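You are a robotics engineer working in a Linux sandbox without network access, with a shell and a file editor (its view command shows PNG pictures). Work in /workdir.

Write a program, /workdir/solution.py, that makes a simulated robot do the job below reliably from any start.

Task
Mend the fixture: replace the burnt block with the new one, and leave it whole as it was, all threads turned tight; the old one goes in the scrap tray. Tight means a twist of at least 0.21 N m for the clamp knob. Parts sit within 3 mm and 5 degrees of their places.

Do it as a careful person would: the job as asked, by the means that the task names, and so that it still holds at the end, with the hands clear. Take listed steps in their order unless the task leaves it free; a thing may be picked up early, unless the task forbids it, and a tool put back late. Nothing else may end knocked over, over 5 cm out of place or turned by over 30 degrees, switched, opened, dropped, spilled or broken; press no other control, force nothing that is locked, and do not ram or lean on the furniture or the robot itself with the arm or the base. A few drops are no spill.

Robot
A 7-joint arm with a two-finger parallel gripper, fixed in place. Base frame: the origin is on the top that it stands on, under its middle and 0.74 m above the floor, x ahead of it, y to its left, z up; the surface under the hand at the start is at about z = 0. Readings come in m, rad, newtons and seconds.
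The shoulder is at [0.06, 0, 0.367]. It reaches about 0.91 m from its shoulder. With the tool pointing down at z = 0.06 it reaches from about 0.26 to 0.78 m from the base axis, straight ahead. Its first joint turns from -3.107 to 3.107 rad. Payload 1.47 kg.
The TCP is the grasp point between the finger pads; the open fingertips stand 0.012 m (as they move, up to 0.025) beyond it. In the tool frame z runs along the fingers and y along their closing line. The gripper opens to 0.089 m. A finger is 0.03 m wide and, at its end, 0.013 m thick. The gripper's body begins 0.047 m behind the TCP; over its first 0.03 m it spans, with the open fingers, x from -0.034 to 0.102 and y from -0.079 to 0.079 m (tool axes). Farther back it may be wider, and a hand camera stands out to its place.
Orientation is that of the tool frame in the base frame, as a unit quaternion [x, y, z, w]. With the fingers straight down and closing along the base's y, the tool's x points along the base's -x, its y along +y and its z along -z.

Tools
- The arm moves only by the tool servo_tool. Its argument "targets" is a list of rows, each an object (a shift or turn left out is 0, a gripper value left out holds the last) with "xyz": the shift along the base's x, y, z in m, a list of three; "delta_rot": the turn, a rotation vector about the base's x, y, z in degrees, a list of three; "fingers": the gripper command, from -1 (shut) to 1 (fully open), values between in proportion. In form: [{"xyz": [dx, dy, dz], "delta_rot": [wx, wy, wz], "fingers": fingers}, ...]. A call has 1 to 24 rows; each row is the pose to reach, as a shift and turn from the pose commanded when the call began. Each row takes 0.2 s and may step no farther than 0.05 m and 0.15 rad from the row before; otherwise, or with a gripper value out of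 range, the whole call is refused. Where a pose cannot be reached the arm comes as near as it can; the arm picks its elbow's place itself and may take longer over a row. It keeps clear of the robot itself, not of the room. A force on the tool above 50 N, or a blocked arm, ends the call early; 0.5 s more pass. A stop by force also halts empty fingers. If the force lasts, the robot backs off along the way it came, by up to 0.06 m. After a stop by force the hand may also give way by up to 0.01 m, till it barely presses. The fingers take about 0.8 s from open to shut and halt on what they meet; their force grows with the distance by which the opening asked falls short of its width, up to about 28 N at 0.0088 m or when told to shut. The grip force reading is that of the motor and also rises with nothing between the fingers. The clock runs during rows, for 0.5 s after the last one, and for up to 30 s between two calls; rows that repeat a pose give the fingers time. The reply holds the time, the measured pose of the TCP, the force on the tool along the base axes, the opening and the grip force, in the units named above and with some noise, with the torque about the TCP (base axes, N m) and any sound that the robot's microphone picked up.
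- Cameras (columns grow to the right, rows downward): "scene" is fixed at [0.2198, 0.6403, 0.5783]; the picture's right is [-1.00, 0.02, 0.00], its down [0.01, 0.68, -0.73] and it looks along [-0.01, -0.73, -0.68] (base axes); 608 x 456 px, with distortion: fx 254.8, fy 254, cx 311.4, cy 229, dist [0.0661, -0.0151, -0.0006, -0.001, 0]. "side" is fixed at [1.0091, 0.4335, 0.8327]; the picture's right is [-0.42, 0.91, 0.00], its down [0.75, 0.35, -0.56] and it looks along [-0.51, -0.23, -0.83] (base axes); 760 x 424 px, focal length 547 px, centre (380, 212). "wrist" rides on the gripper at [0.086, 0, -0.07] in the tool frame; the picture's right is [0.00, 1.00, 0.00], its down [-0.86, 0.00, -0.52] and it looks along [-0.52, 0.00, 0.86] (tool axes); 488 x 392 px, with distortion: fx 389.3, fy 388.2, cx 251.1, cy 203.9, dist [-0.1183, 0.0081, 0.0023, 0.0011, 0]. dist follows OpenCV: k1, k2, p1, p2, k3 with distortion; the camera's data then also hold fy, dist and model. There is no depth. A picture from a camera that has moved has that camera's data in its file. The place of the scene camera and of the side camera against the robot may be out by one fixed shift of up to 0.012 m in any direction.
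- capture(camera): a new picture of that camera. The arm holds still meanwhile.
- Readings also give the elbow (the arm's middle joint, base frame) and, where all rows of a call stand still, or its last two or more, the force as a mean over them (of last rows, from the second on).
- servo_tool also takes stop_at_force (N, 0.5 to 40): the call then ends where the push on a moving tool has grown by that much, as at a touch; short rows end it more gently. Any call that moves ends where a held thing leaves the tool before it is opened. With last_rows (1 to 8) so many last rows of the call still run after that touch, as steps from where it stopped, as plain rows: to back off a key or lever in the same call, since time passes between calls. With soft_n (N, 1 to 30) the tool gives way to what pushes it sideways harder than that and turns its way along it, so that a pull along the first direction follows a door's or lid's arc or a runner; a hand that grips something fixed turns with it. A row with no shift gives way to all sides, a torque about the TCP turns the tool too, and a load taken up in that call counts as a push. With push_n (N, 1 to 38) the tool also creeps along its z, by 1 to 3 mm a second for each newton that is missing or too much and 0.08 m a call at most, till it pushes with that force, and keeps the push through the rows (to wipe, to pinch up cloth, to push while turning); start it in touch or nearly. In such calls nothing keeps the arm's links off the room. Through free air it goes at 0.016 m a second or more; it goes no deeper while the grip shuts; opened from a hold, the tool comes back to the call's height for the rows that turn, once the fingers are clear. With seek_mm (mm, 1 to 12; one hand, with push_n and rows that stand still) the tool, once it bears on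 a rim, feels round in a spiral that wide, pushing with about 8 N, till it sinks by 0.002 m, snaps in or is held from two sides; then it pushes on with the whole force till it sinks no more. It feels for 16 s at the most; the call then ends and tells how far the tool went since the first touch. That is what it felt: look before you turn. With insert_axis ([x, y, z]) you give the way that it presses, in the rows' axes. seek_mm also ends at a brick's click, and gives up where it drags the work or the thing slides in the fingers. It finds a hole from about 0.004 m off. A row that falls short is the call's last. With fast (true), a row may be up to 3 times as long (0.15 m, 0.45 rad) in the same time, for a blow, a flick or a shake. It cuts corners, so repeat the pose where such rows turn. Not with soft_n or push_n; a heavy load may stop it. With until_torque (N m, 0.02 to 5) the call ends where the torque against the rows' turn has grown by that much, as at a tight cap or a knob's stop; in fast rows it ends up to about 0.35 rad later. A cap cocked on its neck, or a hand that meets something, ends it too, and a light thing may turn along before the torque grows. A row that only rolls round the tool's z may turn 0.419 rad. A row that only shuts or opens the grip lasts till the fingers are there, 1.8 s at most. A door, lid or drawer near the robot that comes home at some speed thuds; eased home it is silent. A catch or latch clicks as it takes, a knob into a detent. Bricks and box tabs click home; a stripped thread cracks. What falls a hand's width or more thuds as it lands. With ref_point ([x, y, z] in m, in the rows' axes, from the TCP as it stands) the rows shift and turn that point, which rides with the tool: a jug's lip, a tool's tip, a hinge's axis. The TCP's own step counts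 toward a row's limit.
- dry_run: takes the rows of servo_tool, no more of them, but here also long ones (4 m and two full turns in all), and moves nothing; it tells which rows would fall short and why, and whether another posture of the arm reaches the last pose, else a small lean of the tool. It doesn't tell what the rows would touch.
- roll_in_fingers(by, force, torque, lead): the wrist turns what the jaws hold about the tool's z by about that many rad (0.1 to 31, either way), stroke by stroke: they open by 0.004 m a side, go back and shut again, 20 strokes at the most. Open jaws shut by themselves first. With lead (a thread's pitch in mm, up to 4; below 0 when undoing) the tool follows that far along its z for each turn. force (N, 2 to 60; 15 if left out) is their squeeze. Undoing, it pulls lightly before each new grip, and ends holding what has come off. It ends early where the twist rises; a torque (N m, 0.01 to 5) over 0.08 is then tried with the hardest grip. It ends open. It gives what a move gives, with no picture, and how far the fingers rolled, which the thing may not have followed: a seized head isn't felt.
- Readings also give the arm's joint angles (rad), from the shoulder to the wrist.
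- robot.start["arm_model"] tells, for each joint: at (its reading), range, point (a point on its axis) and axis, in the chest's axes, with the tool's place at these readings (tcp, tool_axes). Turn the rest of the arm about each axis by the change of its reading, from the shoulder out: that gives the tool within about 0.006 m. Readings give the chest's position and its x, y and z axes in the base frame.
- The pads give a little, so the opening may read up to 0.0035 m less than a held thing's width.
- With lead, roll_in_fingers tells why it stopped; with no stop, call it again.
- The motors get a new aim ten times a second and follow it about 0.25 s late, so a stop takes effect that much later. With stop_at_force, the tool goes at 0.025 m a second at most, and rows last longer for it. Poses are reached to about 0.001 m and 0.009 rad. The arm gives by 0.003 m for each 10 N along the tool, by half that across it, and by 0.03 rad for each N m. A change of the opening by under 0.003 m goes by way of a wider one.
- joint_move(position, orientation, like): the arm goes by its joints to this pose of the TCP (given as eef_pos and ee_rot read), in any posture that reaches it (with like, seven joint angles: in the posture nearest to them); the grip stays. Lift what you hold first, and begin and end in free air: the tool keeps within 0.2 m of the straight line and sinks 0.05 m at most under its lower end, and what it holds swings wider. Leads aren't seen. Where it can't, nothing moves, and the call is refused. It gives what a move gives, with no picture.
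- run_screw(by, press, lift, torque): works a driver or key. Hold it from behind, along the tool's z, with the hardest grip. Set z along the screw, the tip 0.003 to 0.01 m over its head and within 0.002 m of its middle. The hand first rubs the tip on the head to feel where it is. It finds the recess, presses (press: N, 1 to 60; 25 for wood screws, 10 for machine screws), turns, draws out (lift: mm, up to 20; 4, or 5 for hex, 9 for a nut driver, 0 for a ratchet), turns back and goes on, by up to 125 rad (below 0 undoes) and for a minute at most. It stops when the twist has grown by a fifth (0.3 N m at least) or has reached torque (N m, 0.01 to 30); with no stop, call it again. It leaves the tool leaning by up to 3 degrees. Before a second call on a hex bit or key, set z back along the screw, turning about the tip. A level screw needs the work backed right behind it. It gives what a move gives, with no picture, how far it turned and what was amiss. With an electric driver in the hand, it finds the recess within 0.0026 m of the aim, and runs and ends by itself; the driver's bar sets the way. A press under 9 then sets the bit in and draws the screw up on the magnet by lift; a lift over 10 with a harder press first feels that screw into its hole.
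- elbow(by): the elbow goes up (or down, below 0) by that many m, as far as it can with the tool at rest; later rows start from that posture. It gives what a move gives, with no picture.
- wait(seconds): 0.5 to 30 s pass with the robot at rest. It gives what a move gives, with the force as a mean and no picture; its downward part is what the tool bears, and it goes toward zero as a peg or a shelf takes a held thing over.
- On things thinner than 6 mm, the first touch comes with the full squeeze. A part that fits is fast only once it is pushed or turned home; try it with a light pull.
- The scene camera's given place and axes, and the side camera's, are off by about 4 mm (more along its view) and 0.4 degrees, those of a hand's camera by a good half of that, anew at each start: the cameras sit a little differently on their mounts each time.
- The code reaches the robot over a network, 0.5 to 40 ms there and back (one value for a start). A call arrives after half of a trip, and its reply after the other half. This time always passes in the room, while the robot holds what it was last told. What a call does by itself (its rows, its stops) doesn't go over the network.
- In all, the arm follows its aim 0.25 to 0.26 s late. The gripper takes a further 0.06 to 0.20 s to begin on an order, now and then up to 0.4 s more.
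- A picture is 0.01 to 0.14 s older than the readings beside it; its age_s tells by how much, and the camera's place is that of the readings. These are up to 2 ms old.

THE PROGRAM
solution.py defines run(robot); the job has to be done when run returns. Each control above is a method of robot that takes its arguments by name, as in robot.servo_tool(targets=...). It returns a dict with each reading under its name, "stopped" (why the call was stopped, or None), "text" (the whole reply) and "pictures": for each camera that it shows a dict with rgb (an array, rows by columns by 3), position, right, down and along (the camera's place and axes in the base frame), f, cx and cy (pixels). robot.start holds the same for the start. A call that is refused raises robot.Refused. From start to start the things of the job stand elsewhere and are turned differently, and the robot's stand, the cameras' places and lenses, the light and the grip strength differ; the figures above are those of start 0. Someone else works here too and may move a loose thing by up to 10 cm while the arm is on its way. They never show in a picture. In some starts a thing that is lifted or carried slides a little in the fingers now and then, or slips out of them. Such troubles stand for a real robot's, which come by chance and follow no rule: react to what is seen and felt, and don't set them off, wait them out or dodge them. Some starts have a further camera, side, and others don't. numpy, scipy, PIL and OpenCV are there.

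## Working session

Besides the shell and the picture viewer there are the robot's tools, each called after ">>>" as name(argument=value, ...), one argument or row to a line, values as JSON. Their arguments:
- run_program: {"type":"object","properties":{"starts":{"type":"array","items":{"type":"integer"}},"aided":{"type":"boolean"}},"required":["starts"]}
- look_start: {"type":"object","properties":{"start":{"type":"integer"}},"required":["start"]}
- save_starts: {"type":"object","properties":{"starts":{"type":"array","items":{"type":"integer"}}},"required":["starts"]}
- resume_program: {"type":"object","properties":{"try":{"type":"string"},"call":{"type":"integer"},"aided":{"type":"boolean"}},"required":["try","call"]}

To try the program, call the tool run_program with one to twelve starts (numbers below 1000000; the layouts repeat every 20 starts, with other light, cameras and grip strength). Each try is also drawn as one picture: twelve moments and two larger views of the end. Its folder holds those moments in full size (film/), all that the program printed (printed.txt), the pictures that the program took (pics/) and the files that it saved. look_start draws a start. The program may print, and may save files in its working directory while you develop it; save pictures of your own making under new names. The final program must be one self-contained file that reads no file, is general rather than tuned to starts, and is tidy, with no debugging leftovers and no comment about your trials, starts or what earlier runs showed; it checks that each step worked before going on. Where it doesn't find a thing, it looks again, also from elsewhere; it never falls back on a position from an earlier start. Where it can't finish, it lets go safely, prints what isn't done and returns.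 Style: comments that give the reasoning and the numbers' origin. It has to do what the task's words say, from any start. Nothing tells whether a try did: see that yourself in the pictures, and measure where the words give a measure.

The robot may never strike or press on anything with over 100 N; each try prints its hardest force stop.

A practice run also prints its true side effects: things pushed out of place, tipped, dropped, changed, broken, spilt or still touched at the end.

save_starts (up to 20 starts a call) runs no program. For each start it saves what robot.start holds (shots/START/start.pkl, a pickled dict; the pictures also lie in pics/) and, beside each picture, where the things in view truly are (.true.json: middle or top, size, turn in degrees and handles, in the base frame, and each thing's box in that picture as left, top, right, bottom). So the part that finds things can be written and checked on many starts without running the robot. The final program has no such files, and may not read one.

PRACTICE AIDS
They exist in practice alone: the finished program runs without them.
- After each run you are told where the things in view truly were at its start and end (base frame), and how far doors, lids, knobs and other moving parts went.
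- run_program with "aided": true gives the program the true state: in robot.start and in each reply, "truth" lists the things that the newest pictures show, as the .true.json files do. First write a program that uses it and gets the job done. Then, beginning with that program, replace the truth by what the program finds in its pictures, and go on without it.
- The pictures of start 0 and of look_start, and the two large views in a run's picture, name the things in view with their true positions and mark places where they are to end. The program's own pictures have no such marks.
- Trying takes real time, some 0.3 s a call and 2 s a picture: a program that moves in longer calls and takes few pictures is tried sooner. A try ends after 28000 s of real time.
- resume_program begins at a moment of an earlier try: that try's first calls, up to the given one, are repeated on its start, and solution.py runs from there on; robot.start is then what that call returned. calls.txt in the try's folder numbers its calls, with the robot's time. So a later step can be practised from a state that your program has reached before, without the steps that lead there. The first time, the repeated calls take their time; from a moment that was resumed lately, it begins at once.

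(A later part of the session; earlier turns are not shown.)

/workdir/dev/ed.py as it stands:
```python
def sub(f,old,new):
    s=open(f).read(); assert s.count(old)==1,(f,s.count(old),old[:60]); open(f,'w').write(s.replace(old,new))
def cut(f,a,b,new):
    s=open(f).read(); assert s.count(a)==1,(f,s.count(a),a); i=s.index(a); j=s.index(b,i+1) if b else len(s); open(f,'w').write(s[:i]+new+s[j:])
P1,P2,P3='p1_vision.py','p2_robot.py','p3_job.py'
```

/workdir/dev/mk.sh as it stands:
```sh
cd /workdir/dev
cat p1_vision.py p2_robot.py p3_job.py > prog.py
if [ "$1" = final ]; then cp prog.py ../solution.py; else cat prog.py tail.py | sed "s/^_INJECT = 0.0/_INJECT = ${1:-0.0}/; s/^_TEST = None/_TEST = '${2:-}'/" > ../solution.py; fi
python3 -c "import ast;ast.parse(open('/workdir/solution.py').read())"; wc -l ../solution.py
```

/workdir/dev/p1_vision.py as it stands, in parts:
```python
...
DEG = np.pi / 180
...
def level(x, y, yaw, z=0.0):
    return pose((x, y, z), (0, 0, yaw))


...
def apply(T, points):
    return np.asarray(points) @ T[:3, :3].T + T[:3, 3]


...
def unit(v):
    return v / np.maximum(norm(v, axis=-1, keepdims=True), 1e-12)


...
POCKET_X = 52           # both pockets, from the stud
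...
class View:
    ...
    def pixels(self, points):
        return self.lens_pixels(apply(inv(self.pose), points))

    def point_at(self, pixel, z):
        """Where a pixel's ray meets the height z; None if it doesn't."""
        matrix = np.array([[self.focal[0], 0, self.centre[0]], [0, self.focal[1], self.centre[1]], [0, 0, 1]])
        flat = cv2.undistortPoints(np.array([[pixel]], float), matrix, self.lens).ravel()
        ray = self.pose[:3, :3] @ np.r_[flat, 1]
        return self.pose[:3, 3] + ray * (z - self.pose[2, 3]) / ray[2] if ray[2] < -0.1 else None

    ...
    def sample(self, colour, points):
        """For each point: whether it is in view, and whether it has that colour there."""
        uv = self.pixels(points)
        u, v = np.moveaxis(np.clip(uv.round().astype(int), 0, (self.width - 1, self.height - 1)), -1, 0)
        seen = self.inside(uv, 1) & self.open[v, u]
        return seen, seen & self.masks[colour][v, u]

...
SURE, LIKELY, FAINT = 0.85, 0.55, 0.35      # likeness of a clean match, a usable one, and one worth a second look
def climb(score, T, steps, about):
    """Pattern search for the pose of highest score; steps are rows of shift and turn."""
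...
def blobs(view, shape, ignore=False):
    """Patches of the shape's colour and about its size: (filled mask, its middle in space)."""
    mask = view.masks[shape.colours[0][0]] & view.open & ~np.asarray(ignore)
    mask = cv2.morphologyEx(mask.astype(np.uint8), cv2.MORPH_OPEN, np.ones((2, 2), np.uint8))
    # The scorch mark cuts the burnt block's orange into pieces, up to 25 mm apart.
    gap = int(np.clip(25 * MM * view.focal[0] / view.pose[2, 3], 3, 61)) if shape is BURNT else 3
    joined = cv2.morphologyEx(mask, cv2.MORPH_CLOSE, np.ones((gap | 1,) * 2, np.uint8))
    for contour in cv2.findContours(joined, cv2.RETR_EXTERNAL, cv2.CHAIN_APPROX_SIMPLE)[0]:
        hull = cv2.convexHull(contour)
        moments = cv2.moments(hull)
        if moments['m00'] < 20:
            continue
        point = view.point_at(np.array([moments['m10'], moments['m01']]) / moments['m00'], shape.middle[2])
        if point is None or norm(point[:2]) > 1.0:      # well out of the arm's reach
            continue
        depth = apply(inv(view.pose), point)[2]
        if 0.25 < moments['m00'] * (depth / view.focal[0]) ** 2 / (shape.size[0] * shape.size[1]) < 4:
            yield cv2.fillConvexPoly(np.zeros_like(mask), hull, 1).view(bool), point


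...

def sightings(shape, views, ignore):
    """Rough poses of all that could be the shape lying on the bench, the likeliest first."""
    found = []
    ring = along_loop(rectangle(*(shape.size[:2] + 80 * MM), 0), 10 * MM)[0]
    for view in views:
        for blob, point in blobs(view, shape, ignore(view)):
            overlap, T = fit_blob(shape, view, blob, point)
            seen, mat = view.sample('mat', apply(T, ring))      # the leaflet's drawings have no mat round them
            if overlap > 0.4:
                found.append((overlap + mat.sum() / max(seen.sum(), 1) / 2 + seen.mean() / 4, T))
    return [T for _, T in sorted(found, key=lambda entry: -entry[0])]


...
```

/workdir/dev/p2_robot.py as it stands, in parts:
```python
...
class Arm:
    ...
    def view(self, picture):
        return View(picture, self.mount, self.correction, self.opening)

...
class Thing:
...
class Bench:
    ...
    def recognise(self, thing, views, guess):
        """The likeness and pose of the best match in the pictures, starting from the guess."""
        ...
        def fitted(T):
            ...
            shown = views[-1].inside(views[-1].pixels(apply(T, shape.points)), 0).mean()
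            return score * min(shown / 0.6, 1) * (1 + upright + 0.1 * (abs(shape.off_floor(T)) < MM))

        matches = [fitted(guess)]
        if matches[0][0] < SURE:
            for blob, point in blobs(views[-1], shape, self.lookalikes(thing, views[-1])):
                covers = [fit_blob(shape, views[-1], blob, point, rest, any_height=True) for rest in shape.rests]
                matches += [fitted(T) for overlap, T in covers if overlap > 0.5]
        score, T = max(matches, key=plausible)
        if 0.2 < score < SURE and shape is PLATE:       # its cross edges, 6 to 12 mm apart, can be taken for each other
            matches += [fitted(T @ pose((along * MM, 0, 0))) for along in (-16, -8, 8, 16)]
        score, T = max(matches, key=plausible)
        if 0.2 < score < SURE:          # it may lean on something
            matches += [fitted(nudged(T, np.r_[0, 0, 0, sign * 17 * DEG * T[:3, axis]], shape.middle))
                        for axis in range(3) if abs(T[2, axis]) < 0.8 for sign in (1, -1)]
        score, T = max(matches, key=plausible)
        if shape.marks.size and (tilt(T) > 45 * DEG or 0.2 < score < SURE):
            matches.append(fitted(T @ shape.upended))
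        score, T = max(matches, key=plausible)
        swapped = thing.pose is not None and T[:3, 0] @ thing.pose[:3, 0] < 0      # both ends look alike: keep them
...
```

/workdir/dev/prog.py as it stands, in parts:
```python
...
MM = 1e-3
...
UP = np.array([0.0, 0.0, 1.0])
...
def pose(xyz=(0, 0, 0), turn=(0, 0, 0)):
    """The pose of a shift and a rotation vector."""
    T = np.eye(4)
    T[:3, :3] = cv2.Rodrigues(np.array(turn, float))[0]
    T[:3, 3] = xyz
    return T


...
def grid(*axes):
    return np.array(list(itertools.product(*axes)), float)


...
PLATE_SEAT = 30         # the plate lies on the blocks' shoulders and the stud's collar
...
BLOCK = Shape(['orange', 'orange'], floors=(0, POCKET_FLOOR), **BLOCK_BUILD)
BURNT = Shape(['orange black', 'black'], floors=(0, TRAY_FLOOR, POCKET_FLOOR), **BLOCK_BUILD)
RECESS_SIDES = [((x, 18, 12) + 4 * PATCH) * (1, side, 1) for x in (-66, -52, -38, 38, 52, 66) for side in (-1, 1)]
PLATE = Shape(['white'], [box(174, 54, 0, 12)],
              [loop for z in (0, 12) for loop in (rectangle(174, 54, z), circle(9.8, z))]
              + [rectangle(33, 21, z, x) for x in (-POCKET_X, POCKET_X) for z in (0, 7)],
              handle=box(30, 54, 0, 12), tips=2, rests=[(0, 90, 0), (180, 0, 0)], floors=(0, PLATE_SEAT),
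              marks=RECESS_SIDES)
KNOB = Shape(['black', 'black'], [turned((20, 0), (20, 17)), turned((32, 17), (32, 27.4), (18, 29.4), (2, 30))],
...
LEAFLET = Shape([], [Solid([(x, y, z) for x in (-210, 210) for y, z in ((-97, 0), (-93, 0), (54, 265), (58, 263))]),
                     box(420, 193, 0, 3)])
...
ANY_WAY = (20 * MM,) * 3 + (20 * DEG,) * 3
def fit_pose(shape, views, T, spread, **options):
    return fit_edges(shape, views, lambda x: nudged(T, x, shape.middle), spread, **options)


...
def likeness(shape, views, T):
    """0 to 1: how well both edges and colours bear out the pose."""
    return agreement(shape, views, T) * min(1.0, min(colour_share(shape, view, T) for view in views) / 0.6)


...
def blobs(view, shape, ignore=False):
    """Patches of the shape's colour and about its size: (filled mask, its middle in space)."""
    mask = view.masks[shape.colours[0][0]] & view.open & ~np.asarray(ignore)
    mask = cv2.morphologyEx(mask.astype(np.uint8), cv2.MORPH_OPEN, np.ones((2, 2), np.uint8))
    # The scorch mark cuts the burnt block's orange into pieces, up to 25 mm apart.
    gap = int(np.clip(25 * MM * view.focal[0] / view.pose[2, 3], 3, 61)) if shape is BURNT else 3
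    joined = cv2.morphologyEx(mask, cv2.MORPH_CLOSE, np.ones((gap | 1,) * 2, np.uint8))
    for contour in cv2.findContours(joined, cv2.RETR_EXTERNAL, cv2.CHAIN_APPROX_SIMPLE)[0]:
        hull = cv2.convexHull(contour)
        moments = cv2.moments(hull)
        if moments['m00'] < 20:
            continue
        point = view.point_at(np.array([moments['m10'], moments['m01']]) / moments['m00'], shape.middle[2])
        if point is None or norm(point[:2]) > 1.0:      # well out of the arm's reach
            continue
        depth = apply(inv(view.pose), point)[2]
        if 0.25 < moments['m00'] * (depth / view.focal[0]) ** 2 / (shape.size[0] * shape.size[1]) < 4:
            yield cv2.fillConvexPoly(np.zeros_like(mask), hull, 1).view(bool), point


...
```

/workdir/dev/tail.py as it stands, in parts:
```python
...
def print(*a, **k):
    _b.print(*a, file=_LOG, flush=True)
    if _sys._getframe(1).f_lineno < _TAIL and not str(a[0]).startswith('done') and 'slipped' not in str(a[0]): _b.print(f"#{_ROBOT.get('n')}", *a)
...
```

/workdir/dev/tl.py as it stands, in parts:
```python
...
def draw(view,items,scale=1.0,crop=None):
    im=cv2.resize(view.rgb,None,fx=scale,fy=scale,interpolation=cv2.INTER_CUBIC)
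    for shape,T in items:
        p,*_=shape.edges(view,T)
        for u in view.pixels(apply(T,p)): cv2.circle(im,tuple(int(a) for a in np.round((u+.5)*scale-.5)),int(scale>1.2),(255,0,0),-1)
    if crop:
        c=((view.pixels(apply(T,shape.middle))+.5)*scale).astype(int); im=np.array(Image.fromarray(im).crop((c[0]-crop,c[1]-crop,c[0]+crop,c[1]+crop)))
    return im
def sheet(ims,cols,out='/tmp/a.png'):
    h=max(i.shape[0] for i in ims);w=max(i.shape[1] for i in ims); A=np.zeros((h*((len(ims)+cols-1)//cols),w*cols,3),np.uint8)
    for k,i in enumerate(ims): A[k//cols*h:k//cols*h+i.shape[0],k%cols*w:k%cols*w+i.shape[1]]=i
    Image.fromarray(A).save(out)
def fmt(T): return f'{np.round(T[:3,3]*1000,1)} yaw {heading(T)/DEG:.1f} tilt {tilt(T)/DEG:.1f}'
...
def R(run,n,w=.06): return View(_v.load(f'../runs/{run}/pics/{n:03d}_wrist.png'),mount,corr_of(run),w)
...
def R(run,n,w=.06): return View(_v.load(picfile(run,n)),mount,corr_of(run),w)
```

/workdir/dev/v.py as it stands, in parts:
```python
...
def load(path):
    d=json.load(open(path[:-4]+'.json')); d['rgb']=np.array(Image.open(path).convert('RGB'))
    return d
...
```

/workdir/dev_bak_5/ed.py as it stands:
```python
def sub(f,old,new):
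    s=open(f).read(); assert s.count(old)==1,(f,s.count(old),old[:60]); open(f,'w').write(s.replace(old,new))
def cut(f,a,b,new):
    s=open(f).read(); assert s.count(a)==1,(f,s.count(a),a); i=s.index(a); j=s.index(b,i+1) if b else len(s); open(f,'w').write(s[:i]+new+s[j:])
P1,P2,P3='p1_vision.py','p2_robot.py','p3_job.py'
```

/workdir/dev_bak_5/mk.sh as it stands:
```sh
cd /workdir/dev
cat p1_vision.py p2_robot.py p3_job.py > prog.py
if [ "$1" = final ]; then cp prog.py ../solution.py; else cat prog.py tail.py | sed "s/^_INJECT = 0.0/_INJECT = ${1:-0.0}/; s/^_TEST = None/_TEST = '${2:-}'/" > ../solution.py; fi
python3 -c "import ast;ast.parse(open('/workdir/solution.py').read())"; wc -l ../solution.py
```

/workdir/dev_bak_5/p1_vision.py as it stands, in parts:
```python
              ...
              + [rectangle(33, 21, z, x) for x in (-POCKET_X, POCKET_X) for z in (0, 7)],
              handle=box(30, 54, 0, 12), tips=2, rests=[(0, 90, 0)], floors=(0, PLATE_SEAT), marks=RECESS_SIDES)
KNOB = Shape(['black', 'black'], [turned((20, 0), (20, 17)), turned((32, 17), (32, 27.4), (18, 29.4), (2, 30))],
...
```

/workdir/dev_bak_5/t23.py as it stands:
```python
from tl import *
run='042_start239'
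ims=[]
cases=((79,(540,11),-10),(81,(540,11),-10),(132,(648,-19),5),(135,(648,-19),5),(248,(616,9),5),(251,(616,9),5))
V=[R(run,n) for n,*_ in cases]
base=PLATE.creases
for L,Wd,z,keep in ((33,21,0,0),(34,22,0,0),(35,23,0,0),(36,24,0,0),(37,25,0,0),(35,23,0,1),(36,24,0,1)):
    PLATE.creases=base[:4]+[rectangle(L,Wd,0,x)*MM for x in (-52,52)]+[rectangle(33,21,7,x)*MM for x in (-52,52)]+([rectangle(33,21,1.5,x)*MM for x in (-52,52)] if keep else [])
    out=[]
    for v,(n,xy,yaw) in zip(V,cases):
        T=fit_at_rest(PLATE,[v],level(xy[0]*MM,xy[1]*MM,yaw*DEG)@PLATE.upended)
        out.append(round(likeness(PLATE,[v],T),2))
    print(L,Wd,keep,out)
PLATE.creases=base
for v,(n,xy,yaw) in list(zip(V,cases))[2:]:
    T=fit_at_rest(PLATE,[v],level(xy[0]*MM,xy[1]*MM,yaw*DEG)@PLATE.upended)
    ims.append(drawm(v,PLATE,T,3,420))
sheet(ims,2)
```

View /tmp/a.png

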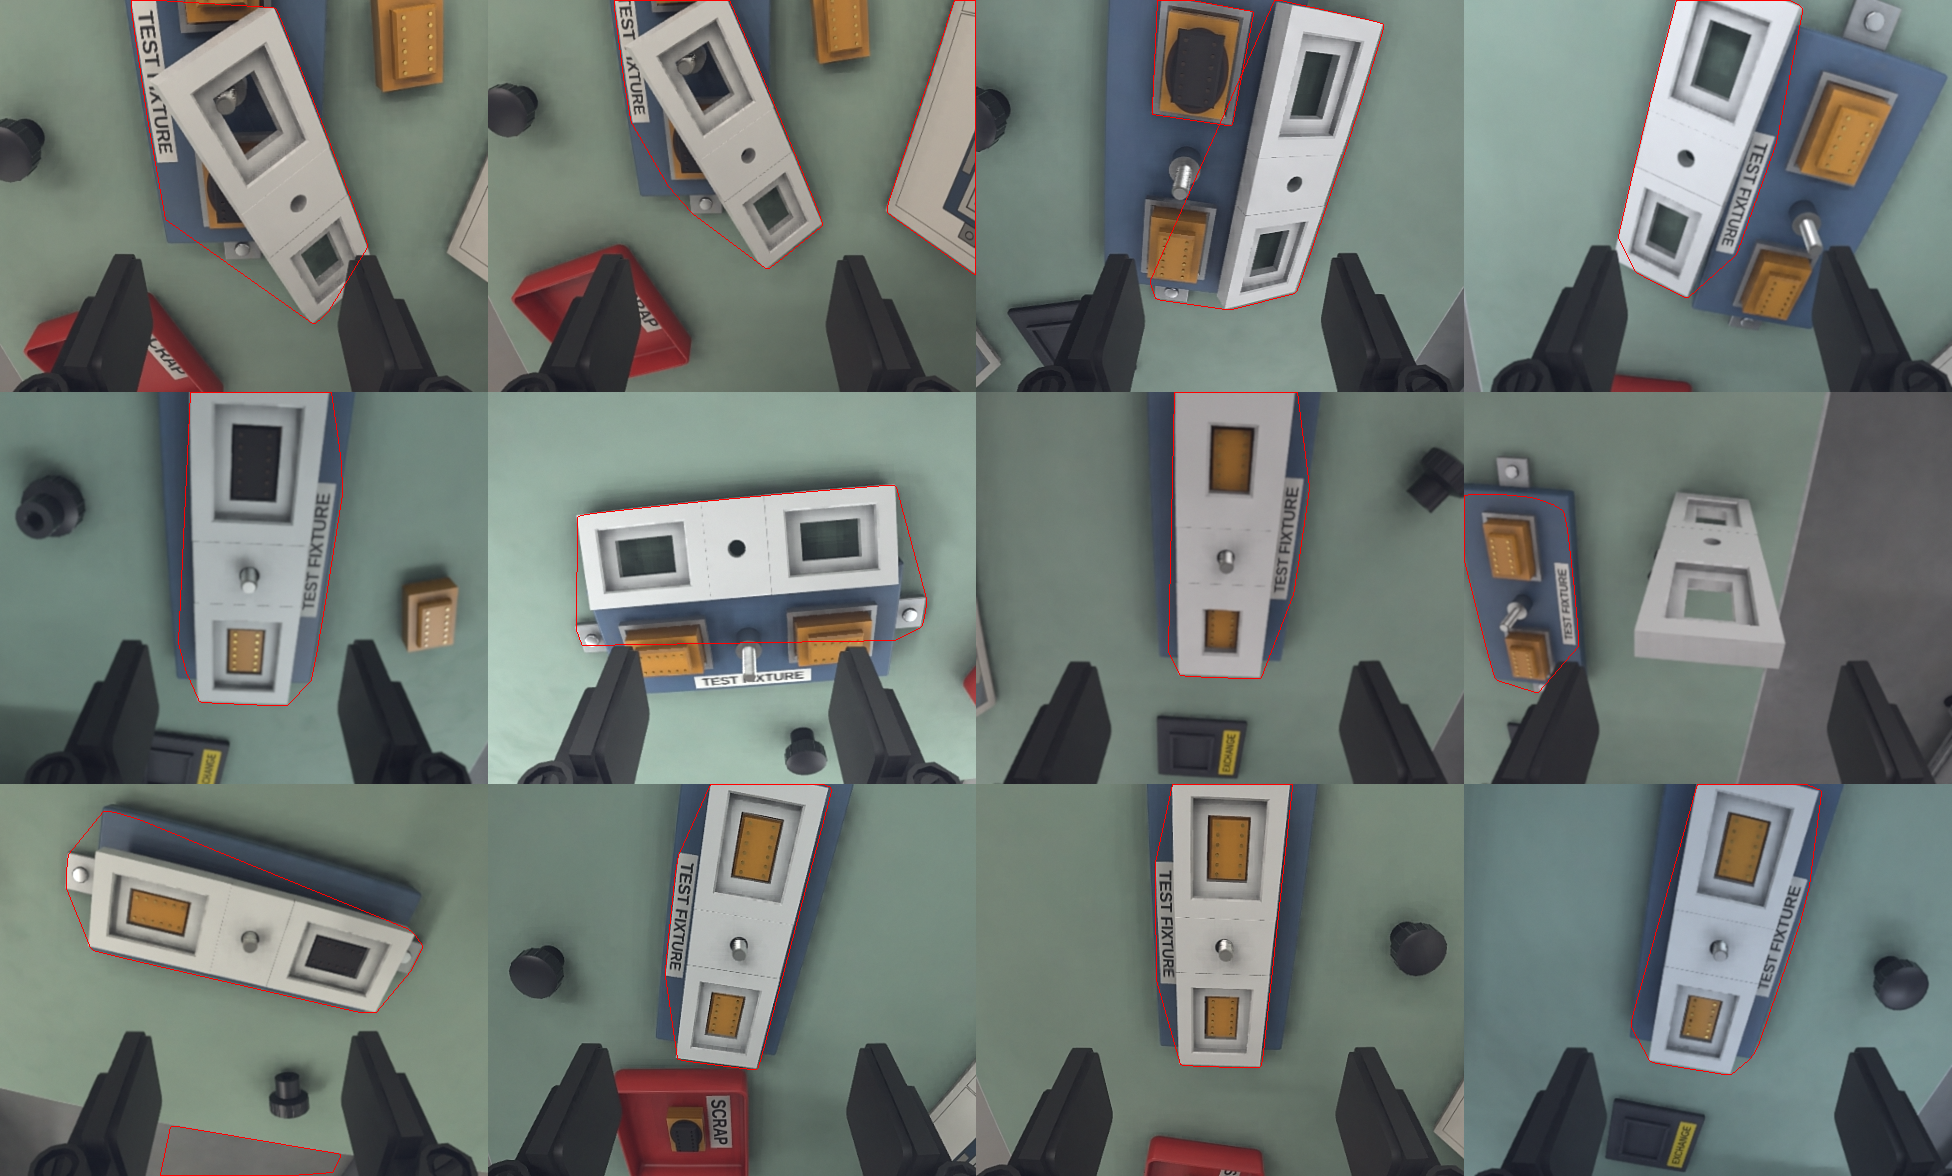

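```bash
cd /workdir/dev; cat > /tmp/e.py <<'EOF'
from ed import *
sub(P1,'''    mask = cv2.morphologyEx(mask.astype(np.uint8), cv2.MORPH_OPEN, np.ones((2, 2), np.uint8))
    # The scorch mark cuts the burnt block's orange into pieces, up to 25 mm apart.
    gap = int(np.clip(25 * MM * view.focal[0] / view.pose[2, 3], 3, 61)) if shape is BURNT else 3
    joined = cv2.morphologyEx(mask, cv2.MORPH_CLOSE, np.ones((gap | 1,) * 2, np.uint8))
''','''    millimetre = min(MM * view.focal[0] / view.pose[2, 3], 2.4)     # in pixels
    # The fixture's label and rims are white like the plate, but none is 6 mm across.
    speck = max(int(6 * millimetre), 2) if shape is PLATE else 2
    mask = cv2.morphologyEx(mask.astype(np.uint8), cv2.MORPH_OPEN, np.ones((speck,) * 2, np.uint8))
    # The scorch mark cuts the burnt block's orange into pieces, up to 25 mm apart.
    gap = max(int(25 * millimetre), 3) if shape is BURNT else 3
    joined = cv2.morphologyEx(mask, cv2.MORPH_CLOSE, np.ones((gap | 1,) * 2, np.uint8))
''')
EOF
PYTHONPATH=. python3 /tmp/e.py; bash mk.sh >/dev/null; time OMP_NUM_THREADS=1 python3 t23.py
```

```text
041_start222 91 0.38 26.3 0.0 -> 0.41 26.7 0 true 29.0 2.4
041_start222 93 0.55 28.5 22.3 -> 0.26 34.0 0 true 29.0 2.9
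041_start222 95 0.5 32.2 27.7 -> 0.65 138.4 22 true 29.0 3.0
041_start222 99 0.42 24.4 0.0 -> 0.5 153.0 0 true 29.0 2.1
041_start222 101 0.42 23.1 23.8 -> 0.4 28.7 0 true 29.0 2.8
041_start222 103 0.91 2.0 28.6 -> 0.68 146.4 0 true 29.0 2.2
041_start224 85 0.38 37.0 0.0 -> 0.33 16.2 0 true 26.0 2.1
041_start224 88 0.48 42.0 0.0 -> 0.48 54.7 24 true 26.0 2.5
041_start224 90 1.0 1.0 25.6 -> 0.31 17.1 0 true 26.0 2.7
042_start220 252 0.47 52.8 0.0 -> 0.48 27.4 0 true 20.0 2.1
042_start220 271 0.57 29.5 14.9 -> 0.51 24.2 13 true 20.0 3.0
042_start220 274 0.85 2.0 0.0 -> 0.49 50.4 0 true 20.0 2.3
042_start223 94 0.2 73.3 0.0 -> 0.67 42.8 3 true 0.0 2.4
042_start223 98 0.2 75.3 90.0 -> 0.62 48.2 0 true 0.0 2.5
042_start223 100 0.12 256.0 0.0 -> 0.0 39.1 0 true 0.0 0.0
042_start235 196 1.0 1.4 21.4 -> 0.73 141.3 9 true 22.0 2.4
042_start235 212 0.79 0.2 0.0 -> 0.74 108.7 13 true 0.0 3.5
042_start239 295 0.81 0.6 180.0 -> 0.65 59.6 0 true 180.0 2.3
042_start239 316 0.8 0.9 90.0 -> 0.19 194.3 0 true 90.0 0.7
042_start239 318 0.68 0.6 90.0 -> 0.01 86.9 0 true 90.0 0.2
042_start225 69 1.0 0.8 0.0 -> 0.35 34.2 0 true 0.0 2.4
037_start1015 63 0.98 0.3 0.0 -> 0.36 230.4 0 true 0.0 2.0
038_start207 178 1.0 0.9 0.0 -> 0.62 38.8 8 true 0.0 2.1
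041_start233 223 0.91 0.0 0.0 -> 0.82 116.2 88 true 0.0 2.2
041_start225 86 0.99 0.8 0.0 -> 0.64 52.2 0 true 0.0 2.5
038_start219 189 1.0 0.9 0.0 -> 0.67 51.6 0 true 0.0 1.8
042_start220 321 1.0 0.7 0.0 -> 0.7 56.8 0 true 0.0 2.0
038_start218 164 0.99 0.5 0.0 -> 0.76 216.0 0 true 0.0 2.4
28 of 93
real	1m21.829s
user	2m37.534s
sys	0m0.465s
```

```bash
cd /workdir/dev; cp ../dev_bak_5/p1_vision.py /tmp/p1_old.py; cat > /tmp/e.py <<'EOF'
from ed import *
# undo the wider opening
s=open('/tmp/p1_old.py').read(); a=s.index("    mask = cv2.morphologyEx(mask.astype(np.uint8), cv2.MORPH_OPEN"); b=s.index("    for contour in cv2.findContours(joined")
cut(P1,"    millimetre = min(","    for contour in cv2.findContours(joined",s[a:b])
sub(P1,'''def sightings(shape, views, ignore):''','''def propped_plates(view, point):
    """Rough poses of the plate near a point, the likeliest first. On or against the fixture, its white runs into
    that of the label and rims; so its face, with the two windows, is sought in all planes that it may lie in."""
    cell = 3 * MM

    def plane(length, width):
        return np.insert(np.mgrid[-length:length + 1, -width:width + 1].T * cell, 2, PLATE.size[2], axis=2)

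    face, field = plane(31, 11), plane(55, 35)
    x, y = np.abs(face[..., :2] / MM).transpose(2, 0, 1)
    inner = (x < 87) & (y < 27)
    window = (np.abs(x - POCKET_X) < 16) & (y < 10)
    weights = np.where(window, -1.5, np.where(inner, 1, -1.5)).astype('f')

    def whiteness(points):
        seen, white = view.sample('white', points)
        return np.where(seen, white, 0.5).astype('f')

    found = []
    tilts = [(0, 0)] + [(sign * roll, sign * pitch) for roll, pitch in ((22, 0), (0, 12), (0, 25)) for sign in (1, -1)]
    for yaw, turn, z in itertools.product(np.arange(0, 180, 6), tilts, (0, 15, 30)):
        middle = view.point_at(view.pixels(point), z * MM)
        T = level(*middle[:2], yaw * DEG, middle[2]) @ pose(turn=np.r_[turn, 0] * DEG)
        _, score, _, at = cv2.minMaxLoc(cv2.matchTemplate(whiteness(apply(T, field)), weights, cv2.TM_CCORR))
        found.append((score, T @ pose(field[at[1], at[0]] - face[0, 0])))
    found.sort(key=lambda match: -match[0])
    sight = 8 * MM * unit(view.pose[:3, 3] - point)
    steps = np.vstack([np.diag([cell, cell, 0, 8 * DEG, 8 * DEG, 2 * DEG]), np.r_[sight, 0, 0, 0]])
    found = [climb(lambda T: (whiteness(apply(T, face)) * weights).sum(), T, steps, PLATE.middle) for _, T in found[:8]]
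    return [T for _, T in sorted(found, key=lambda match: -match[0])]


def sightings(shape, views, ignore):''')
sub(P2,'''        score, T = max(matches, key=plausible)
        if 0.2 < score < SURE and shape is PLATE:       # its cross edges, 6 to 12 mm apart, can be taken for each other
            matches += [fitted(T @ pose((along * MM, 0, 0))) for along in (-16, -8, 8, 16)]
''','''            if shape is PLATE:
                matches += [fitted(T) for T in propped_plates(views[-1], apply(guess, shape.middle))[:4]]
''')
EOF
PYTHONPATH=. python3 /tmp/e.py; bash mk.sh >/dev/null; time OMP_NUM_THREADS=1 python3 t23.py
```

```text
041_start222 93 0.55 28.5 22.3 -> 0.59 8.0 15 true 29.0 3.8
041_start222 101 0.42 23.1 23.8 -> 0.6 6.6 16 true 29.0 4.1
042_start220 252 0.47 52.8 0.0 -> 0.82 9.1 0 true 20.0 3.2
042_start220 274 0.85 2.0 0.0 -> 0.85 1.9 0 true 20.0 3.0
042_start223 98 0.2 75.3 90.0 -> 0.88 5.7 0 true 0.0 3.0
042_start223 100 0.12 256.0 0.0 -> 0.0 100.8 0 true 0.0 1.5
042_start239 295 0.81 0.6 180.0 -> 0.62 47.4 0 true 180.0 4.0
042_start239 316 0.8 0.9 90.0 -> 0.27 67.8 0 true 90.0 3.4
042_start239 318 0.68 0.6 90.0 -> 0.12 62.7 0 true 90.0 2.1
9 of 93
real	2m14.030s
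user	4m7.850s
sys	0m0.341s
```

```bash
cd /workdir/dev; cat > /tmp/e.py <<'EOF'
from ed import *
cut(P1,'def propped_plates(view, point):','def sightings(shape, views, ignore):','''def propped_plates(view, point):
    """The likeliest rough poses of the plate near a point. On or against the fixture, its white runs into that of
    the label and the rims; so its face, with the two windows, is sought in every plane that it may lie in."""
    cell = 3 * MM

    def plane(length, width):
        return np.insert(np.mgrid[-length:length + 1, -width:width + 1].T * cell, 2, PLATE.size[2], axis=2)

    def whiteness(points):
        seen, white = view.sample('white', points)
        return np.where(seen, white, 0.5).astype('f')

    def best(matches, count):
        return [T for _, T in sorted(matches, key=lambda match: -match[0])[:count]]

    face, field = plane(31, 11), plane(55, 35)          # the plate with a rim of 6 mm; and 7 cm all round that
    x, y, _ = np.moveaxis(np.abs(face) / MM, 2, 0)
    weights = np.where((x < 87) & (y < 27) & ~((np.abs(x - POCKET_X) < 16) & (y < 10)), 1, -1.5).astype('f')
    matches = []
    for z, yaw, roll, pitch in grid((0, 15, 30), range(0, 180, 6), (-22, 0, 22), (-25, -12, 0, 12, 25)):
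        T = pose(view.point_at(view.pixels(point), z * MM), yaw * DEG * UP) @ pose(turn=(roll * DEG, pitch * DEG, 0))
        _, score, _, at = cv2.minMaxLoc(cv2.matchTemplate(whiteness(apply(T, field)), weights, cv2.TM_CCORR))
        matches.append((score, T @ pose(field[at[::-1]] - face[0, 0])))
    nearer = np.r_[8 * MM * unit(view.pose[:3, 3] - point), 0, 0, 0]
    steps = np.vstack([np.diag([cell, cell, cell, 8 * DEG, 8 * DEG, 2 * DEG]), nearer])
    return best([climb(lambda T: (whiteness(apply(T, face)) * weights).sum(), T, steps, PLATE.middle)
                 for T in best(matches, 8)], 3)


''')
sub(P1,"rests=[(0, 90, 0), (180, 0, 0)], floors=(0, PLATE_SEAT),\n              marks=RECESS_SIDES)","rests=[(0, 90, 0)], floors=(0, PLATE_SEAT), marks=RECESS_SIDES)")
sub(P2,'''                matches += [fitted(T) for T in propped_plates(views[-1], apply(guess, shape.middle))[:4]]
''','''                matches += [fitted(T @ face) for T in propped_plates(views[-1], apply(guess, shape.middle))
                            for face in (np.eye(4), shape.upended)]
''')
EOF
PYTHONPATH=. python3 /tmp/e.py; bash mk.sh >/dev/null; time OMP_NUM_THREADS=1 python3 t23.py
```

```text
041_start222 93 0.55 28.5 22.3 -> 0.6 6.1 16 true 29.0 6.7
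041_start222 101 0.42 23.1 23.8 -> 0.58 7.2 15 true 29.0 5.3
042_start220 252 0.47 52.8 0.0 -> 0.82 9.1 0 true 20.0 4.6
042_start220 274 0.85 2.0 0.0 -> 0.85 1.9 0 true 20.0 5.1
042_start223 98 0.2 75.3 90.0 -> 0.88 5.7 0 true 0.0 4.1
042_start223 100 0.12 256.0 0.0 -> 0.0 92.7 0 true 0.0 2.4
042_start239 316 0.8 0.9 90.0 -> 0.27 38.3 0 true 90.0 4.1
042_start239 318 0.68 0.6 90.0 -> 0.16 65.5 27 true 90.0 3.6
8 of 93
real	3m17.699s
user	6m6.629s
sys	0m0.341s
```

```bash
cd /workdir/dev; cat > t24.py <<'EOF'
from tl import *
cases,bad=pickle.load(open('/tmp/plate_cases.pkl','rb'))
class B(Bench):
    def __init__(s):
        s.leaflet=Thing('l',LEAFLET); s.plate=Thing('p',PLATE); s.burnt=s.sound=s.new=Thing('b',BLOCK); s.parts=[s.plate]; s.held=None
ims=[]
for c in cases:
    if c[:2] in (('041_start222',93),('041_start222',101),('042_start220',252),('042_start223',98)):
        run,n,sc,p,yaw,tl,e,dy,tt=c; v=R(run,n)
        centre=p+np.array([0,0,.006*np.cos(tl*DEG)])-e
        guess=level(centre[0]+.02,centre[1]-.015,(yaw-dy+8)*DEG)
        b=B(); s,T=b.recognise(b.plate,[v],guess); print(run,n,centre,fmt(T),s)
        P=propped_plates(v,apply(guess,PLATE.middle))
        for q in P: f=fit_pose(PLATE,[v],q,ANY_WAY); print('   ',fmt(q),'|',fmt(f),round(likeness(PLATE,[v],f),2))
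        ims.append(draw(v,[(PLATE,T)],1.0))
sheet(ims,4)
EOF
OMP_NUM_THREADS=1 python3 t24.py
```

```text
041_start222 93 [0.4642     0.2233     0.03205126] [465.3 223.4  20.4] yaw 22.7 tilt 15.6 0.5953878406708596
    [466.4 219.9  16.1] yaw 22.8 tilt 10.2 | [465.9 222.8  18.6] yaw 22.7 tilt 15.1 0.59
    [466.6 224.3  23.4] yaw 20.1 tilt 7.0 | [465.3 223.4  20.4] yaw 22.7 tilt 15.6 0.6
    [467.1 221.8  19.4] yaw 18.5 tilt 4.0 | [465.5 223.2  19.7] yaw 22.7 tilt 15.3 0.59
041_start222 101 [0.4642     0.2186     0.03198976] [465.4 223.5  19.9] yaw 22.7 tilt 15.5 0.5836820083682008
    [467.  223.5  23. ] yaw 22.8 tilt 11.3 | [465.4 223.5  19.9] yaw 22.7 tilt 15.5 0.58
    [465.3 224.7  24.5] yaw 19.8 tilt 8.0 | [462.9 225.9  26.9] yaw 22.6 tilt 17.6 0.55
    [467.  222.8  21.6] yaw 22.8 tilt 10.2 | [465.4 223.5  19.9] yaw 22.7 tilt 15.5 0.58
042_start220 252 [0.538 0.221 0.015] [536.4 220.5   0. ] yaw 177.0 tilt 0.0 0.8216216216216217
    [539.4 219.5  12.1] yaw 176.6 tilt 10.1 | [537.1 218.4   8.5] yaw 176.9 tilt 19.9 0.9
    [541.7 219.   20.1] yaw 177.1 tilt 19.1 | [537.1 218.4   8.5] yaw 176.9 tilt 19.9 0.9
    [540.1 220.9  15.4] yaw 176.0 tilt 0.4 | [537.1 218.4   8.5] yaw 176.9 tilt 19.7 0.9
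042_start223 98 [0.2052 0.4329 0.036 ] [200.1 430.4  30. ] yaw 89.5 tilt 0.0 0.8815165876777251
    [198.5 428.   29.4] yaw 89.0 tilt 2.0 | [200.1 430.1  29.4] yaw 89.5 tilt 0.3 0.91
    [199.3 429.5  36.5] yaw 89.7 tilt 5.7 | [200.1 430.1  29.4] yaw 89.5 tilt 0.2 0.91
    [197.8 429.7  26.3] yaw 89.3 tilt 5.7 | [200.1 430.1  29.4] yaw 89.5 tilt 0.2 0.91
```

View /tmp/a.png

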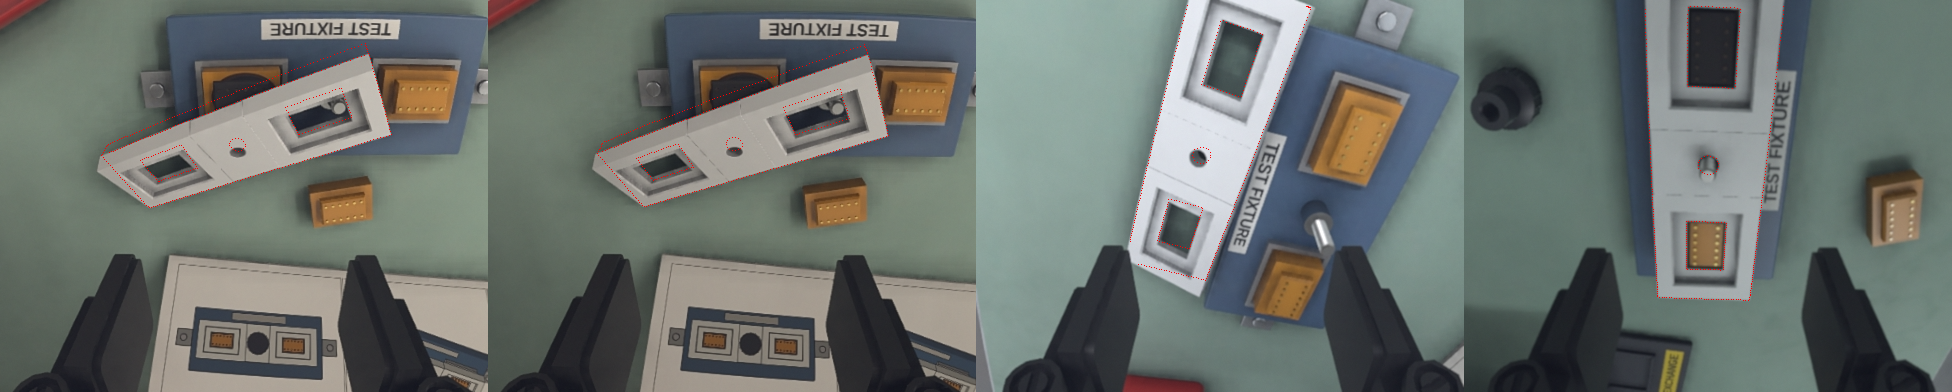

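```bash
cd /workdir/dev; bash mk.sh 0.3; awk 'length>120' prog.py; sed -n '/def recognise/,/def over_bench/p' p2_robot.py | tail -26
```

```text
1959 ../solution.py
            a block's underside, or a thing that is mostly outside the picture."""
            score, T = match
            upright = (0.05 if shape is PLATE and abs(T[2, 2]) > 0.9 else 0.2) * (tilt(T) < 30 * DEG)
            shown = views[-1].inside(views[-1].pixels(apply(T, shape.points)), 0).mean()
            return score * min(shown / 0.6, 1) * (1 + upright + 0.1 * (abs(shape.off_floor(T)) < MM))

        matches = [fitted(guess)]
        if matches[0][0] < SURE:
            for blob, point in blobs(views[-1], shape, self.lookalikes(thing, views[-1])):
                covers = [fit_blob(shape, views[-1], blob, point, rest, any_height=True) for rest in shape.rests]
                matches += [fitted(T) for overlap, T in covers if overlap > 0.5]
            if shape is PLATE:
                matches += [fitted(T @ face) for T in propped_plates(views[-1], apply(guess, shape.middle))
                            for face in (np.eye(4), shape.upended)]
        score, T = max(matches, key=plausible)
        if 0.2 < score < SURE:          # it may lean on something
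            matches += [fitted(nudged(T, np.r_[0, 0, 0, sign * 17 * DEG * T[:3, axis]], shape.middle))
                        for axis in range(3) if abs(T[2, axis]) < 0.8 for sign in (1, -1)]
        score, T = max(matches, key=plausible)
        if shape.marks.size and (tilt(T) > 45 * DEG or 0.2 < score < SURE):
            matches.append(fitted(T @ shape.upended))
        score, T = max(matches, key=plausible)
        swapped = thing.pose is not None and T[:3, 0] @ thing.pose[:3, 0] < 0      # both ends look alike: keep them
        return score, T @ level(0, 0, np.pi * swapped)

    def over_bench(self, far):
```

>>> run_program(
  starts=[239,222,224,220,241,246,252,257],
  aided=true,
)

```text
start 239: the program ran to its end; ended at 1170 s after 500 calls; force stops 0; side effects: none; picture: runs/043_start239/film.png
truly, at the start (base frame, m): block middle [0.378, 0.1, 0.026], turned 0.0 degrees; block middle [0.197, 0.269, 0.01], turned 161.0 degrees; guide plate middle [0.43, 0.1, 0.036], turned 0.0 degrees; clamp knob middle [0.43, 0.1, 0.057], turned 0.0 degrees; burnt block middle [0.482, 0.1, 0.026], turned 0.0 degrees; scrap top [0.712, 0.132, 0.004], turned -16.0 degrees; fixture leaflet middle [0.485, 0.362, 0.133], turned -8.0 degrees; exchange stand middle [0.213, 0.115, 0.005], turned -2.0 degrees; scrap tray middle [0.712, 0.132, 0.014], turned -16.0 degrees
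truly, at the end (base frame, m): block middle [0.378, 0.1, 0.026], turned -1.0 degrees; block middle [0.482, 0.099, 0.026], turned 0.0 degrees; guide plate middle [0.43, 0.1, 0.036], turned -1.0 degrees; clamp knob middle [0.43, 0.1, 0.057], turned -98.0 degrees; burnt block middle [0.711, 0.134, 0.014], turned -16.0 degrees; scrap top [0.712, 0.132, 0.004], turned -16.0 degrees; fixture leaflet middle [0.485, 0.362, 0.133], turned -8.0 degrees; exchange stand middle [0.213, 0.115, 0.005], turned -2.0 degrees
#60 inj knob z 0.089
#97 inj guide plate z 0.086
#166 inj new block z 0.034
#219 inj guide plate z 0.085
#266 inj knob z 0.083
#309 the knob is no longer as it was; trying again
#499 The fixture is mended; the knob took 0.36 N m.
cpu 190 calls 500

start 222: the program ran to its end; ended at 1098 s after 452 calls; force stops 0; side effects: none; picture: runs/043_start222/film.png
truly, at the start (base frame, m): block middle [0.572, 0.25, 0.026], turned -180.0 degrees; block middle [0.537, 0.164, 0.01], turned 9.0 degrees; guide plate middle [0.52, 0.25, 0.036], turned -180.0 degrees; clamp knob middle [0.52, 0.25, 0.057], turned -180.0 degrees; burnt block middle [0.468, 0.25, 0.026], turned -180.0 degrees; scrap top [0.297, 0.347, 0.004], turned -159.0 degrees; scrap tray middle [0.297, 0.347, 0.014], turned -159.0 degrees
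truly, at the end (base frame, m): block middle [0.572, 0.25, 0.026], turned 179.0 degrees; block middle [0.468, 0.25, 0.026], turned 179.0 degrees; guide plate middle [0.521, 0.25, 0.036], turned 179.0 degrees; clamp knob middle [0.52, 0.25, 0.057], turned 50.0 degrees; burnt block middle [0.297, 0.346, 0.014], turned -159.0 degrees; scrap top [0.297, 0.347, 0.004], turned -159.0 degrees; fixture leaflet middle [0.598, -0.009, 0.133], turned 172.0 degrees; exchange stand middle [0.732, 0.196, 0.005], turned 147.0 degrees; scrap tray middle [0.297, 0.347, 0.014], turned -159.0 degrees
#58 inj knob z 0.092
#93 inj guide plate z 0.087
#149 inj new block z 0.053
#189 the hand did not get to [0.285 0.051 0.044]: no way there is clear; trying again
#235 inj guide plate z 0.085
#271 inj knob z 0.087
#290 something lies where the knob was to go; trying again
#291 the hand did not get to [0.384 0.166 0.047]: it fell short; trying again
#292 the hand did not get to [0.34  0.185 0.047]: it fell short; trying again
#329 the hand did not get to [0.001 0.339 0.065]: it fell short; trying again
#332 the hand did not get to [0.075 0.312 0.3  ]: it fell short; trying again
#335 the hand did not get to [0.079 0.353 0.3  ]: it fell short; trying again
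#343 the hand did not get to [0.001 0.339 0.065]: it fell short; trying again
#361 the hand did not get to [0.52  0.25  0.101]: it fell short; trying again
#362 the hand did not get to [0.52  0.25  0.101]: it fell short; trying again
#363 the hand did not get to [0.52  0.249 0.101]: it fell short; trying again
#451 The fixture is mended; the knob took 0.36 N m.
cpu 192 calls 452

start 224: the program ran to its end; ended at 829 s after 348 calls; force stops 0; side effects: none; picture: runs/043_start224/film.png
truly, at the start (base frame, m): block middle [0.25, 0.428, 0.026], turned 90.0 degrees; block middle [0.277, 0.143, 0.01], turned -31.0 degrees; guide plate middle [0.25, 0.48, 0.036], turned 90.0 degrees; clamp knob middle [0.25, 0.48, 0.057], turned 90.0 degrees; burnt block middle [0.25, 0.532, 0.026], turned 90.0 degrees; scrap top [0.245, 0.716, 0.004], turned 82.0 degrees; fixture leaflet middle [-0.05, 0.426, 0.133], turned 108.0 degrees; exchange stand middle [0.176, 0.301, 0.005], turned 110.0 degrees
truly, at the end (base frame, m): block middle [0.25, 0.428, 0.026], turned 90.0 degrees; block middle [0.25, 0.532, 0.026], turned 90.0 degrees; guide plate middle [0.249, 0.479, 0.036], turned 90.0 degrees; clamp knob middle [0.25, 0.48, 0.057], turned -54.0 degrees; burnt block middle [0.244, 0.712, 0.014], turned 80.0 degrees; scrap top [0.245, 0.716, 0.004], turned 82.0 degrees; fixture leaflet middle [-0.051, 0.425, 0.133], turned 109.0 degrees; exchange stand middle [0.176, 0.301, 0.005], turned 110.0 degrees; scrap tray middle [0.245, 0.716, 0.014], turned 82.0 degrees
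#87 inj guide plate z 0.086
#122 inj burnt block z 0.070
#201 inj guide plate z 0.085
#238 inj knob z 0.087
#347 The fixture is mended; the knob took 0.36 N m.
cpu 87 calls 348

start 220: the program ran to its end; ended at 826 s after 332 calls; force stops 0; side effects: none; picture: runs/043_start220/film.png
truly, at the start (base frame, m): block middle [0.572, 0.15, 0.026], turned -180.0 degrees; block middle [0.756, 0.249, 0.01], turned -113.0 degrees; guide plate middle [0.52, 0.15, 0.036], turned -180.0 degrees; clamp knob middle [0.52, 0.15, 0.057], turned -180.0 degrees; burnt block middle [0.468, 0.15, 0.026], turned -180.0 degrees; scrap top [0.251, 0.218, 0.004], turned -174.0 degrees; scrap tray middle [0.251, 0.218, 0.014], turned -174.0 degrees; fixture leaflet middle [0.517, -0.14, 0.133], turned 171.0 degrees; exchange stand middle [0.738, 0.086, 0.005], turned -160.0 degrees
truly, at the end (base frame, m): block middle [0.572, 0.15, 0.026], turned 180.0 degrees; block middle [0.468, 0.15, 0.026], turned 180.0 degrees; guide plate middle [0.52, 0.149, 0.036], turned 180.0 degrees; clamp knob middle [0.52, 0.15, 0.057], turned 90.0 degrees; burnt block middle [0.266, 0.199, 0.014], turned 5.0 degrees; scrap top [0.254, 0.216, 0.004], turned -175.0 degrees; fixture leaflet middle [0.517, -0.14, 0.133], turned 171.0 degrees; exchange stand middle [0.738, 0.086, 0.005], turned -160.0 degrees
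#101 inj burnt block z 0.066
#177 inj new block z 0.052
#256 inj knob z 0.034
#331 The fixture is mended; the knob took 0.38 N m.
cpu 67 calls 332

start 241: the program ran to its end; ended at 884 s after 258 calls; force stops 0; side effects: none; picture: runs/043_start241/film.png
truly, at the start (base frame, m): block middle [0.25, 0.428, 0.026], turned 90.0 degrees; block middle [0.278, 0.273, 0.013], turned 7.0 degrees; guide plate middle [0.25, 0.48, 0.036], turned 90.0 degrees; clamp knob middle [0.25, 0.48, 0.057], turned 90.0 degrees; burnt block middle [0.25, 0.532, 0.026], turned 90.0 degrees; scrap top [0.24, 0.752, 0.004], turned 103.0 degrees; fixture leaflet middle [-0.019, 0.557, 0.133], turned 99.0 degrees
truly, at the end (base frame, m): block middle [0.25, 0.428, 0.026], turned 90.0 degrees; block middle [0.25, 0.532, 0.026], turned 90.0 degrees; guide plate middle [0.159, 0.434, 0.006], turned 92.0 degrees; clamp knob middle [0.354, 0.435, 0.014], turned -45.0 degrees; burnt block middle [0.237, 0.752, 0.014], turned 102.0 degrees; scrap top [0.24, 0.752, 0.004], turned 103.0 degrees; fixture leaflet middle [-0.019, 0.557, 0.133], turned 99.0 degrees; exchange stand middle [0.339, 0.253, 0.005], turned 90.0 degrees
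#57 inj knob z 0.091
#81 inj guide plate z 0.089
#102 inj burnt block z 0.055
#151 inj new block z 0.093
#197 the guide plate is no longer as it was; trying again
#201 the fingers have no room at the guide plate; trying again
#205 the fingers have no room at the guide plate; trying again
#209 the fingers have no room at the guide plate; trying again
#213 the fingers have no room at the guide plate; trying again
#217 the fingers have no room at the guide plate; trying again
#221 the fingers have no room at the guide plate; trying again
#225 the fingers have no room at the guide plate; trying again
#229 the fingers have no room at the guide plate; trying again
#233 the fingers have no room at the guide plate; trying again
#237 the fingers have no room at the guide plate; trying again
#241 the fingers have no room at the guide plate; trying again
#245 the fingers have no room at the guide plate; trying again
#249 the fingers have no room at the guide plate; trying again
#253 the fingers have no room at the guide plate; trying again
#257 the fingers have no room at the guide plate; trying again
#257 Stopped: it kept going wrong. Not done: put the plate on, put the knob on and tighten it.
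cpu 371 calls 258

start 246: the program ran to its end; ended at 882 s after 251 calls; force stops 0; side effects: none; picture: runs/043_start246/film.png
truly, at the start (base frame, m): block middle [0.522, 0.2, 0.026], turned -180.0 degrees; block middle [0.74, -0.007, 0.01], turned -166.0 degrees; guide plate middle [0.47, 0.2, 0.036], turned -180.0 degrees; clamp knob middle [0.47, 0.2, 0.057], turned -180.0 degrees; burnt block middle [0.418, 0.2, 0.026], turned -180.0 degrees; scrap top [0.279, 0.227, 0.004], turned -177.0 degrees; fixture leaflet middle [0.442, -0.022, 0.133], turned 176.0 degrees
truly, at the end (base frame, m): block middle [0.522, 0.2, 0.026], turned -180.0 degrees; block middle [0.418, 0.2, 0.026], turned 180.0 degrees; guide plate middle [0.55, 0.094, 0.006], turned 176.0 degrees; clamp knob middle [0.476, 0.302, 0.014], turned -163.0 degrees; burnt block middle [0.251, 0.215, 0.014], turned 25.0 degrees; scrap top [0.279, 0.227, 0.004], turned -177.0 degrees; fixture leaflet middle [0.442, -0.022, 0.133], turned 176.0 degrees; exchange stand middle [0.732, 0.228, 0.005], turned 176.0 degrees
#54 inj knob z 0.091
#100 inj burnt block z 0.065
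#122 inj new block z 0.035
#184 inj guide plate z 0.087
#190 the fingers have no room at the guide plate; trying again
#194 the fingers have no room at the guide plate; trying again
#199 the fingers have no room at the guide plate; trying again
#203 the fingers have no room at the guide plate; trying again
#207 the fingers have no room at the guide plate; trying again
#212 the fingers have no room at the guide plate; trying again
#216 the fingers have no room at the guide plate; trying again
#220 the fingers have no room at the guide plate; trying again
#224 the fingers have no room at the guide plate; trying again
#229 the fingers have no room at the guide plate; trying again
#233 the fingers have no room at the guide plate; trying again
#237 the fingers have no room at the guide plate; trying again
#241 the fingers have no room at the guide plate; trying again
#246 the fingers have no room at the guide plate; trying again
#250 the fingers have no room at the guide plate; trying again
#250 Stopped: it kept going wrong. Not done: put the plate on, put the knob on and tighten it.
cpu 366 calls 251

start 252: the program ran to its end; ended at 828 s after 322 calls; force stops 0; side effects: none; picture: runs/043_start252/film.png
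truly, at the start (base frame, m): block middle [0.409, 0.126, 0.026], turned 45.0 degrees; block middle [0.384, 0.238, 0.01], turned -157.0 degrees; guide plate middle [0.445, 0.163, 0.036], turned 45.0 degrees; clamp knob middle [0.445, 0.163, 0.057], turned 45.0 degrees; burnt block middle [0.482, 0.199, 0.026], turned 45.0 degrees; scrap top [0.652, 0.392, 0.004], turned 47.0 degrees
truly, at the end (base frame, m): block middle [0.408, 0.126, 0.026], turned 45.0 degrees; block middle [0.482, 0.199, 0.026], turned -135.0 degrees; guide plate middle [0.445, 0.162, 0.036], turned 44.0 degrees; clamp knob middle [0.445, 0.163, 0.057], turned -48.0 degrees; burnt block middle [0.653, 0.393, 0.014], turned 46.0 degrees; scrap top [0.652, 0.392, 0.004], turned 47.0 degrees; fixture leaflet middle [0.325, 0.441, 0.133], turned 48.0 degrees; exchange stand middle [0.227, 0.135, 0.005], turned 47.0 degrees
#114 the new block is no longer as it was; trying again
#163 inj guide plate z 0.086
#195 inj knob z 0.087
#234 the knob has turned in the fingers; trying again
#321 The fixture is mended; the knob took 0.36 N m.
cpu 94 calls 322

start 257: the program ran to its end; ended at 1050 s after 264 calls; force stops 0; side effects: none; picture: runs/043_start257/film.png
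truly, at the start (base frame, m): block middle [0.25, -0.572, 0.026], turned 90.0 degrees; block middle [0.197, -0.681, 0.01], turned 81.0 degrees; guide plate middle [0.25, -0.52, 0.036], turned 90.0 degrees; clamp knob middle [0.25, -0.52, 0.057], turned 90.0 degrees; burnt block middle [0.25, -0.468, 0.026], turned 90.0 degrees; scrap top [0.292, -0.233, 0.004], turned 95.0 degrees; fixture leaflet middle [-0.058, -0.556, 0.133], turned 73.0 degrees; scrap tray middle [0.292, -0.233, 0.014], turned 95.0 degrees
truly, at the end (base frame, m): block middle [0.25, -0.572, 0.026], turned 90.0 degrees; block middle [0.25, -0.468, 0.026], turned 90.0 degrees; guide plate middle [0.154, -0.538, 0.027], turned 100.0 degrees; clamp knob middle [0.351, -0.52, 0.014], turned 84.0 degrees; burnt block middle [0.31, -0.232, 0.014], turned 98.0 degrees; scrap top [0.292, -0.233, 0.004], turned 95.0 degrees; fixture leaflet middle [-0.058, -0.556, 0.133], turned 73.0 degrees; exchange stand middle [0.266, -0.775, 0.005], turned 85.0 degrees
#59 inj knob z 0.092
#80 inj guide plate z 0.035
#101 inj burnt block z 0.066
#120 inj burnt block z 0.067
#178 inj guide plate z 0.085
#206 the fingers have no room at the guide plate; trying again
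#210 the fingers have no room at the guide plate; trying again
#214 the fingers have no room at the guide plate; trying again
#218 the fingers have no room at the guide plate; trying again
#222 the fingers have no room at the guide plate; trying again
#226 the fingers have no room at the guide plate; trying again
#230 the fingers have no room at the guide plate; trying again
#234 the fingers have no room at the guide plate; trying again
#238 the fingers have no room at the guide plate; trying again
#242 the fingers have no room at the guide plate; trying again
#246 the fingers have no room at the guide plate; trying again
#250 the fingers have no room at the guide plate; trying again
#255 the fingers have no room at the guide plate; trying again
#259 the fingers have no room at the guide plate; trying again
#263 the fingers have no room at the guide plate; trying again
#263 Stopped: it kept going wrong. Not done: put the plate on, put the knob on and tighten it.
cpu 522 calls 264
```

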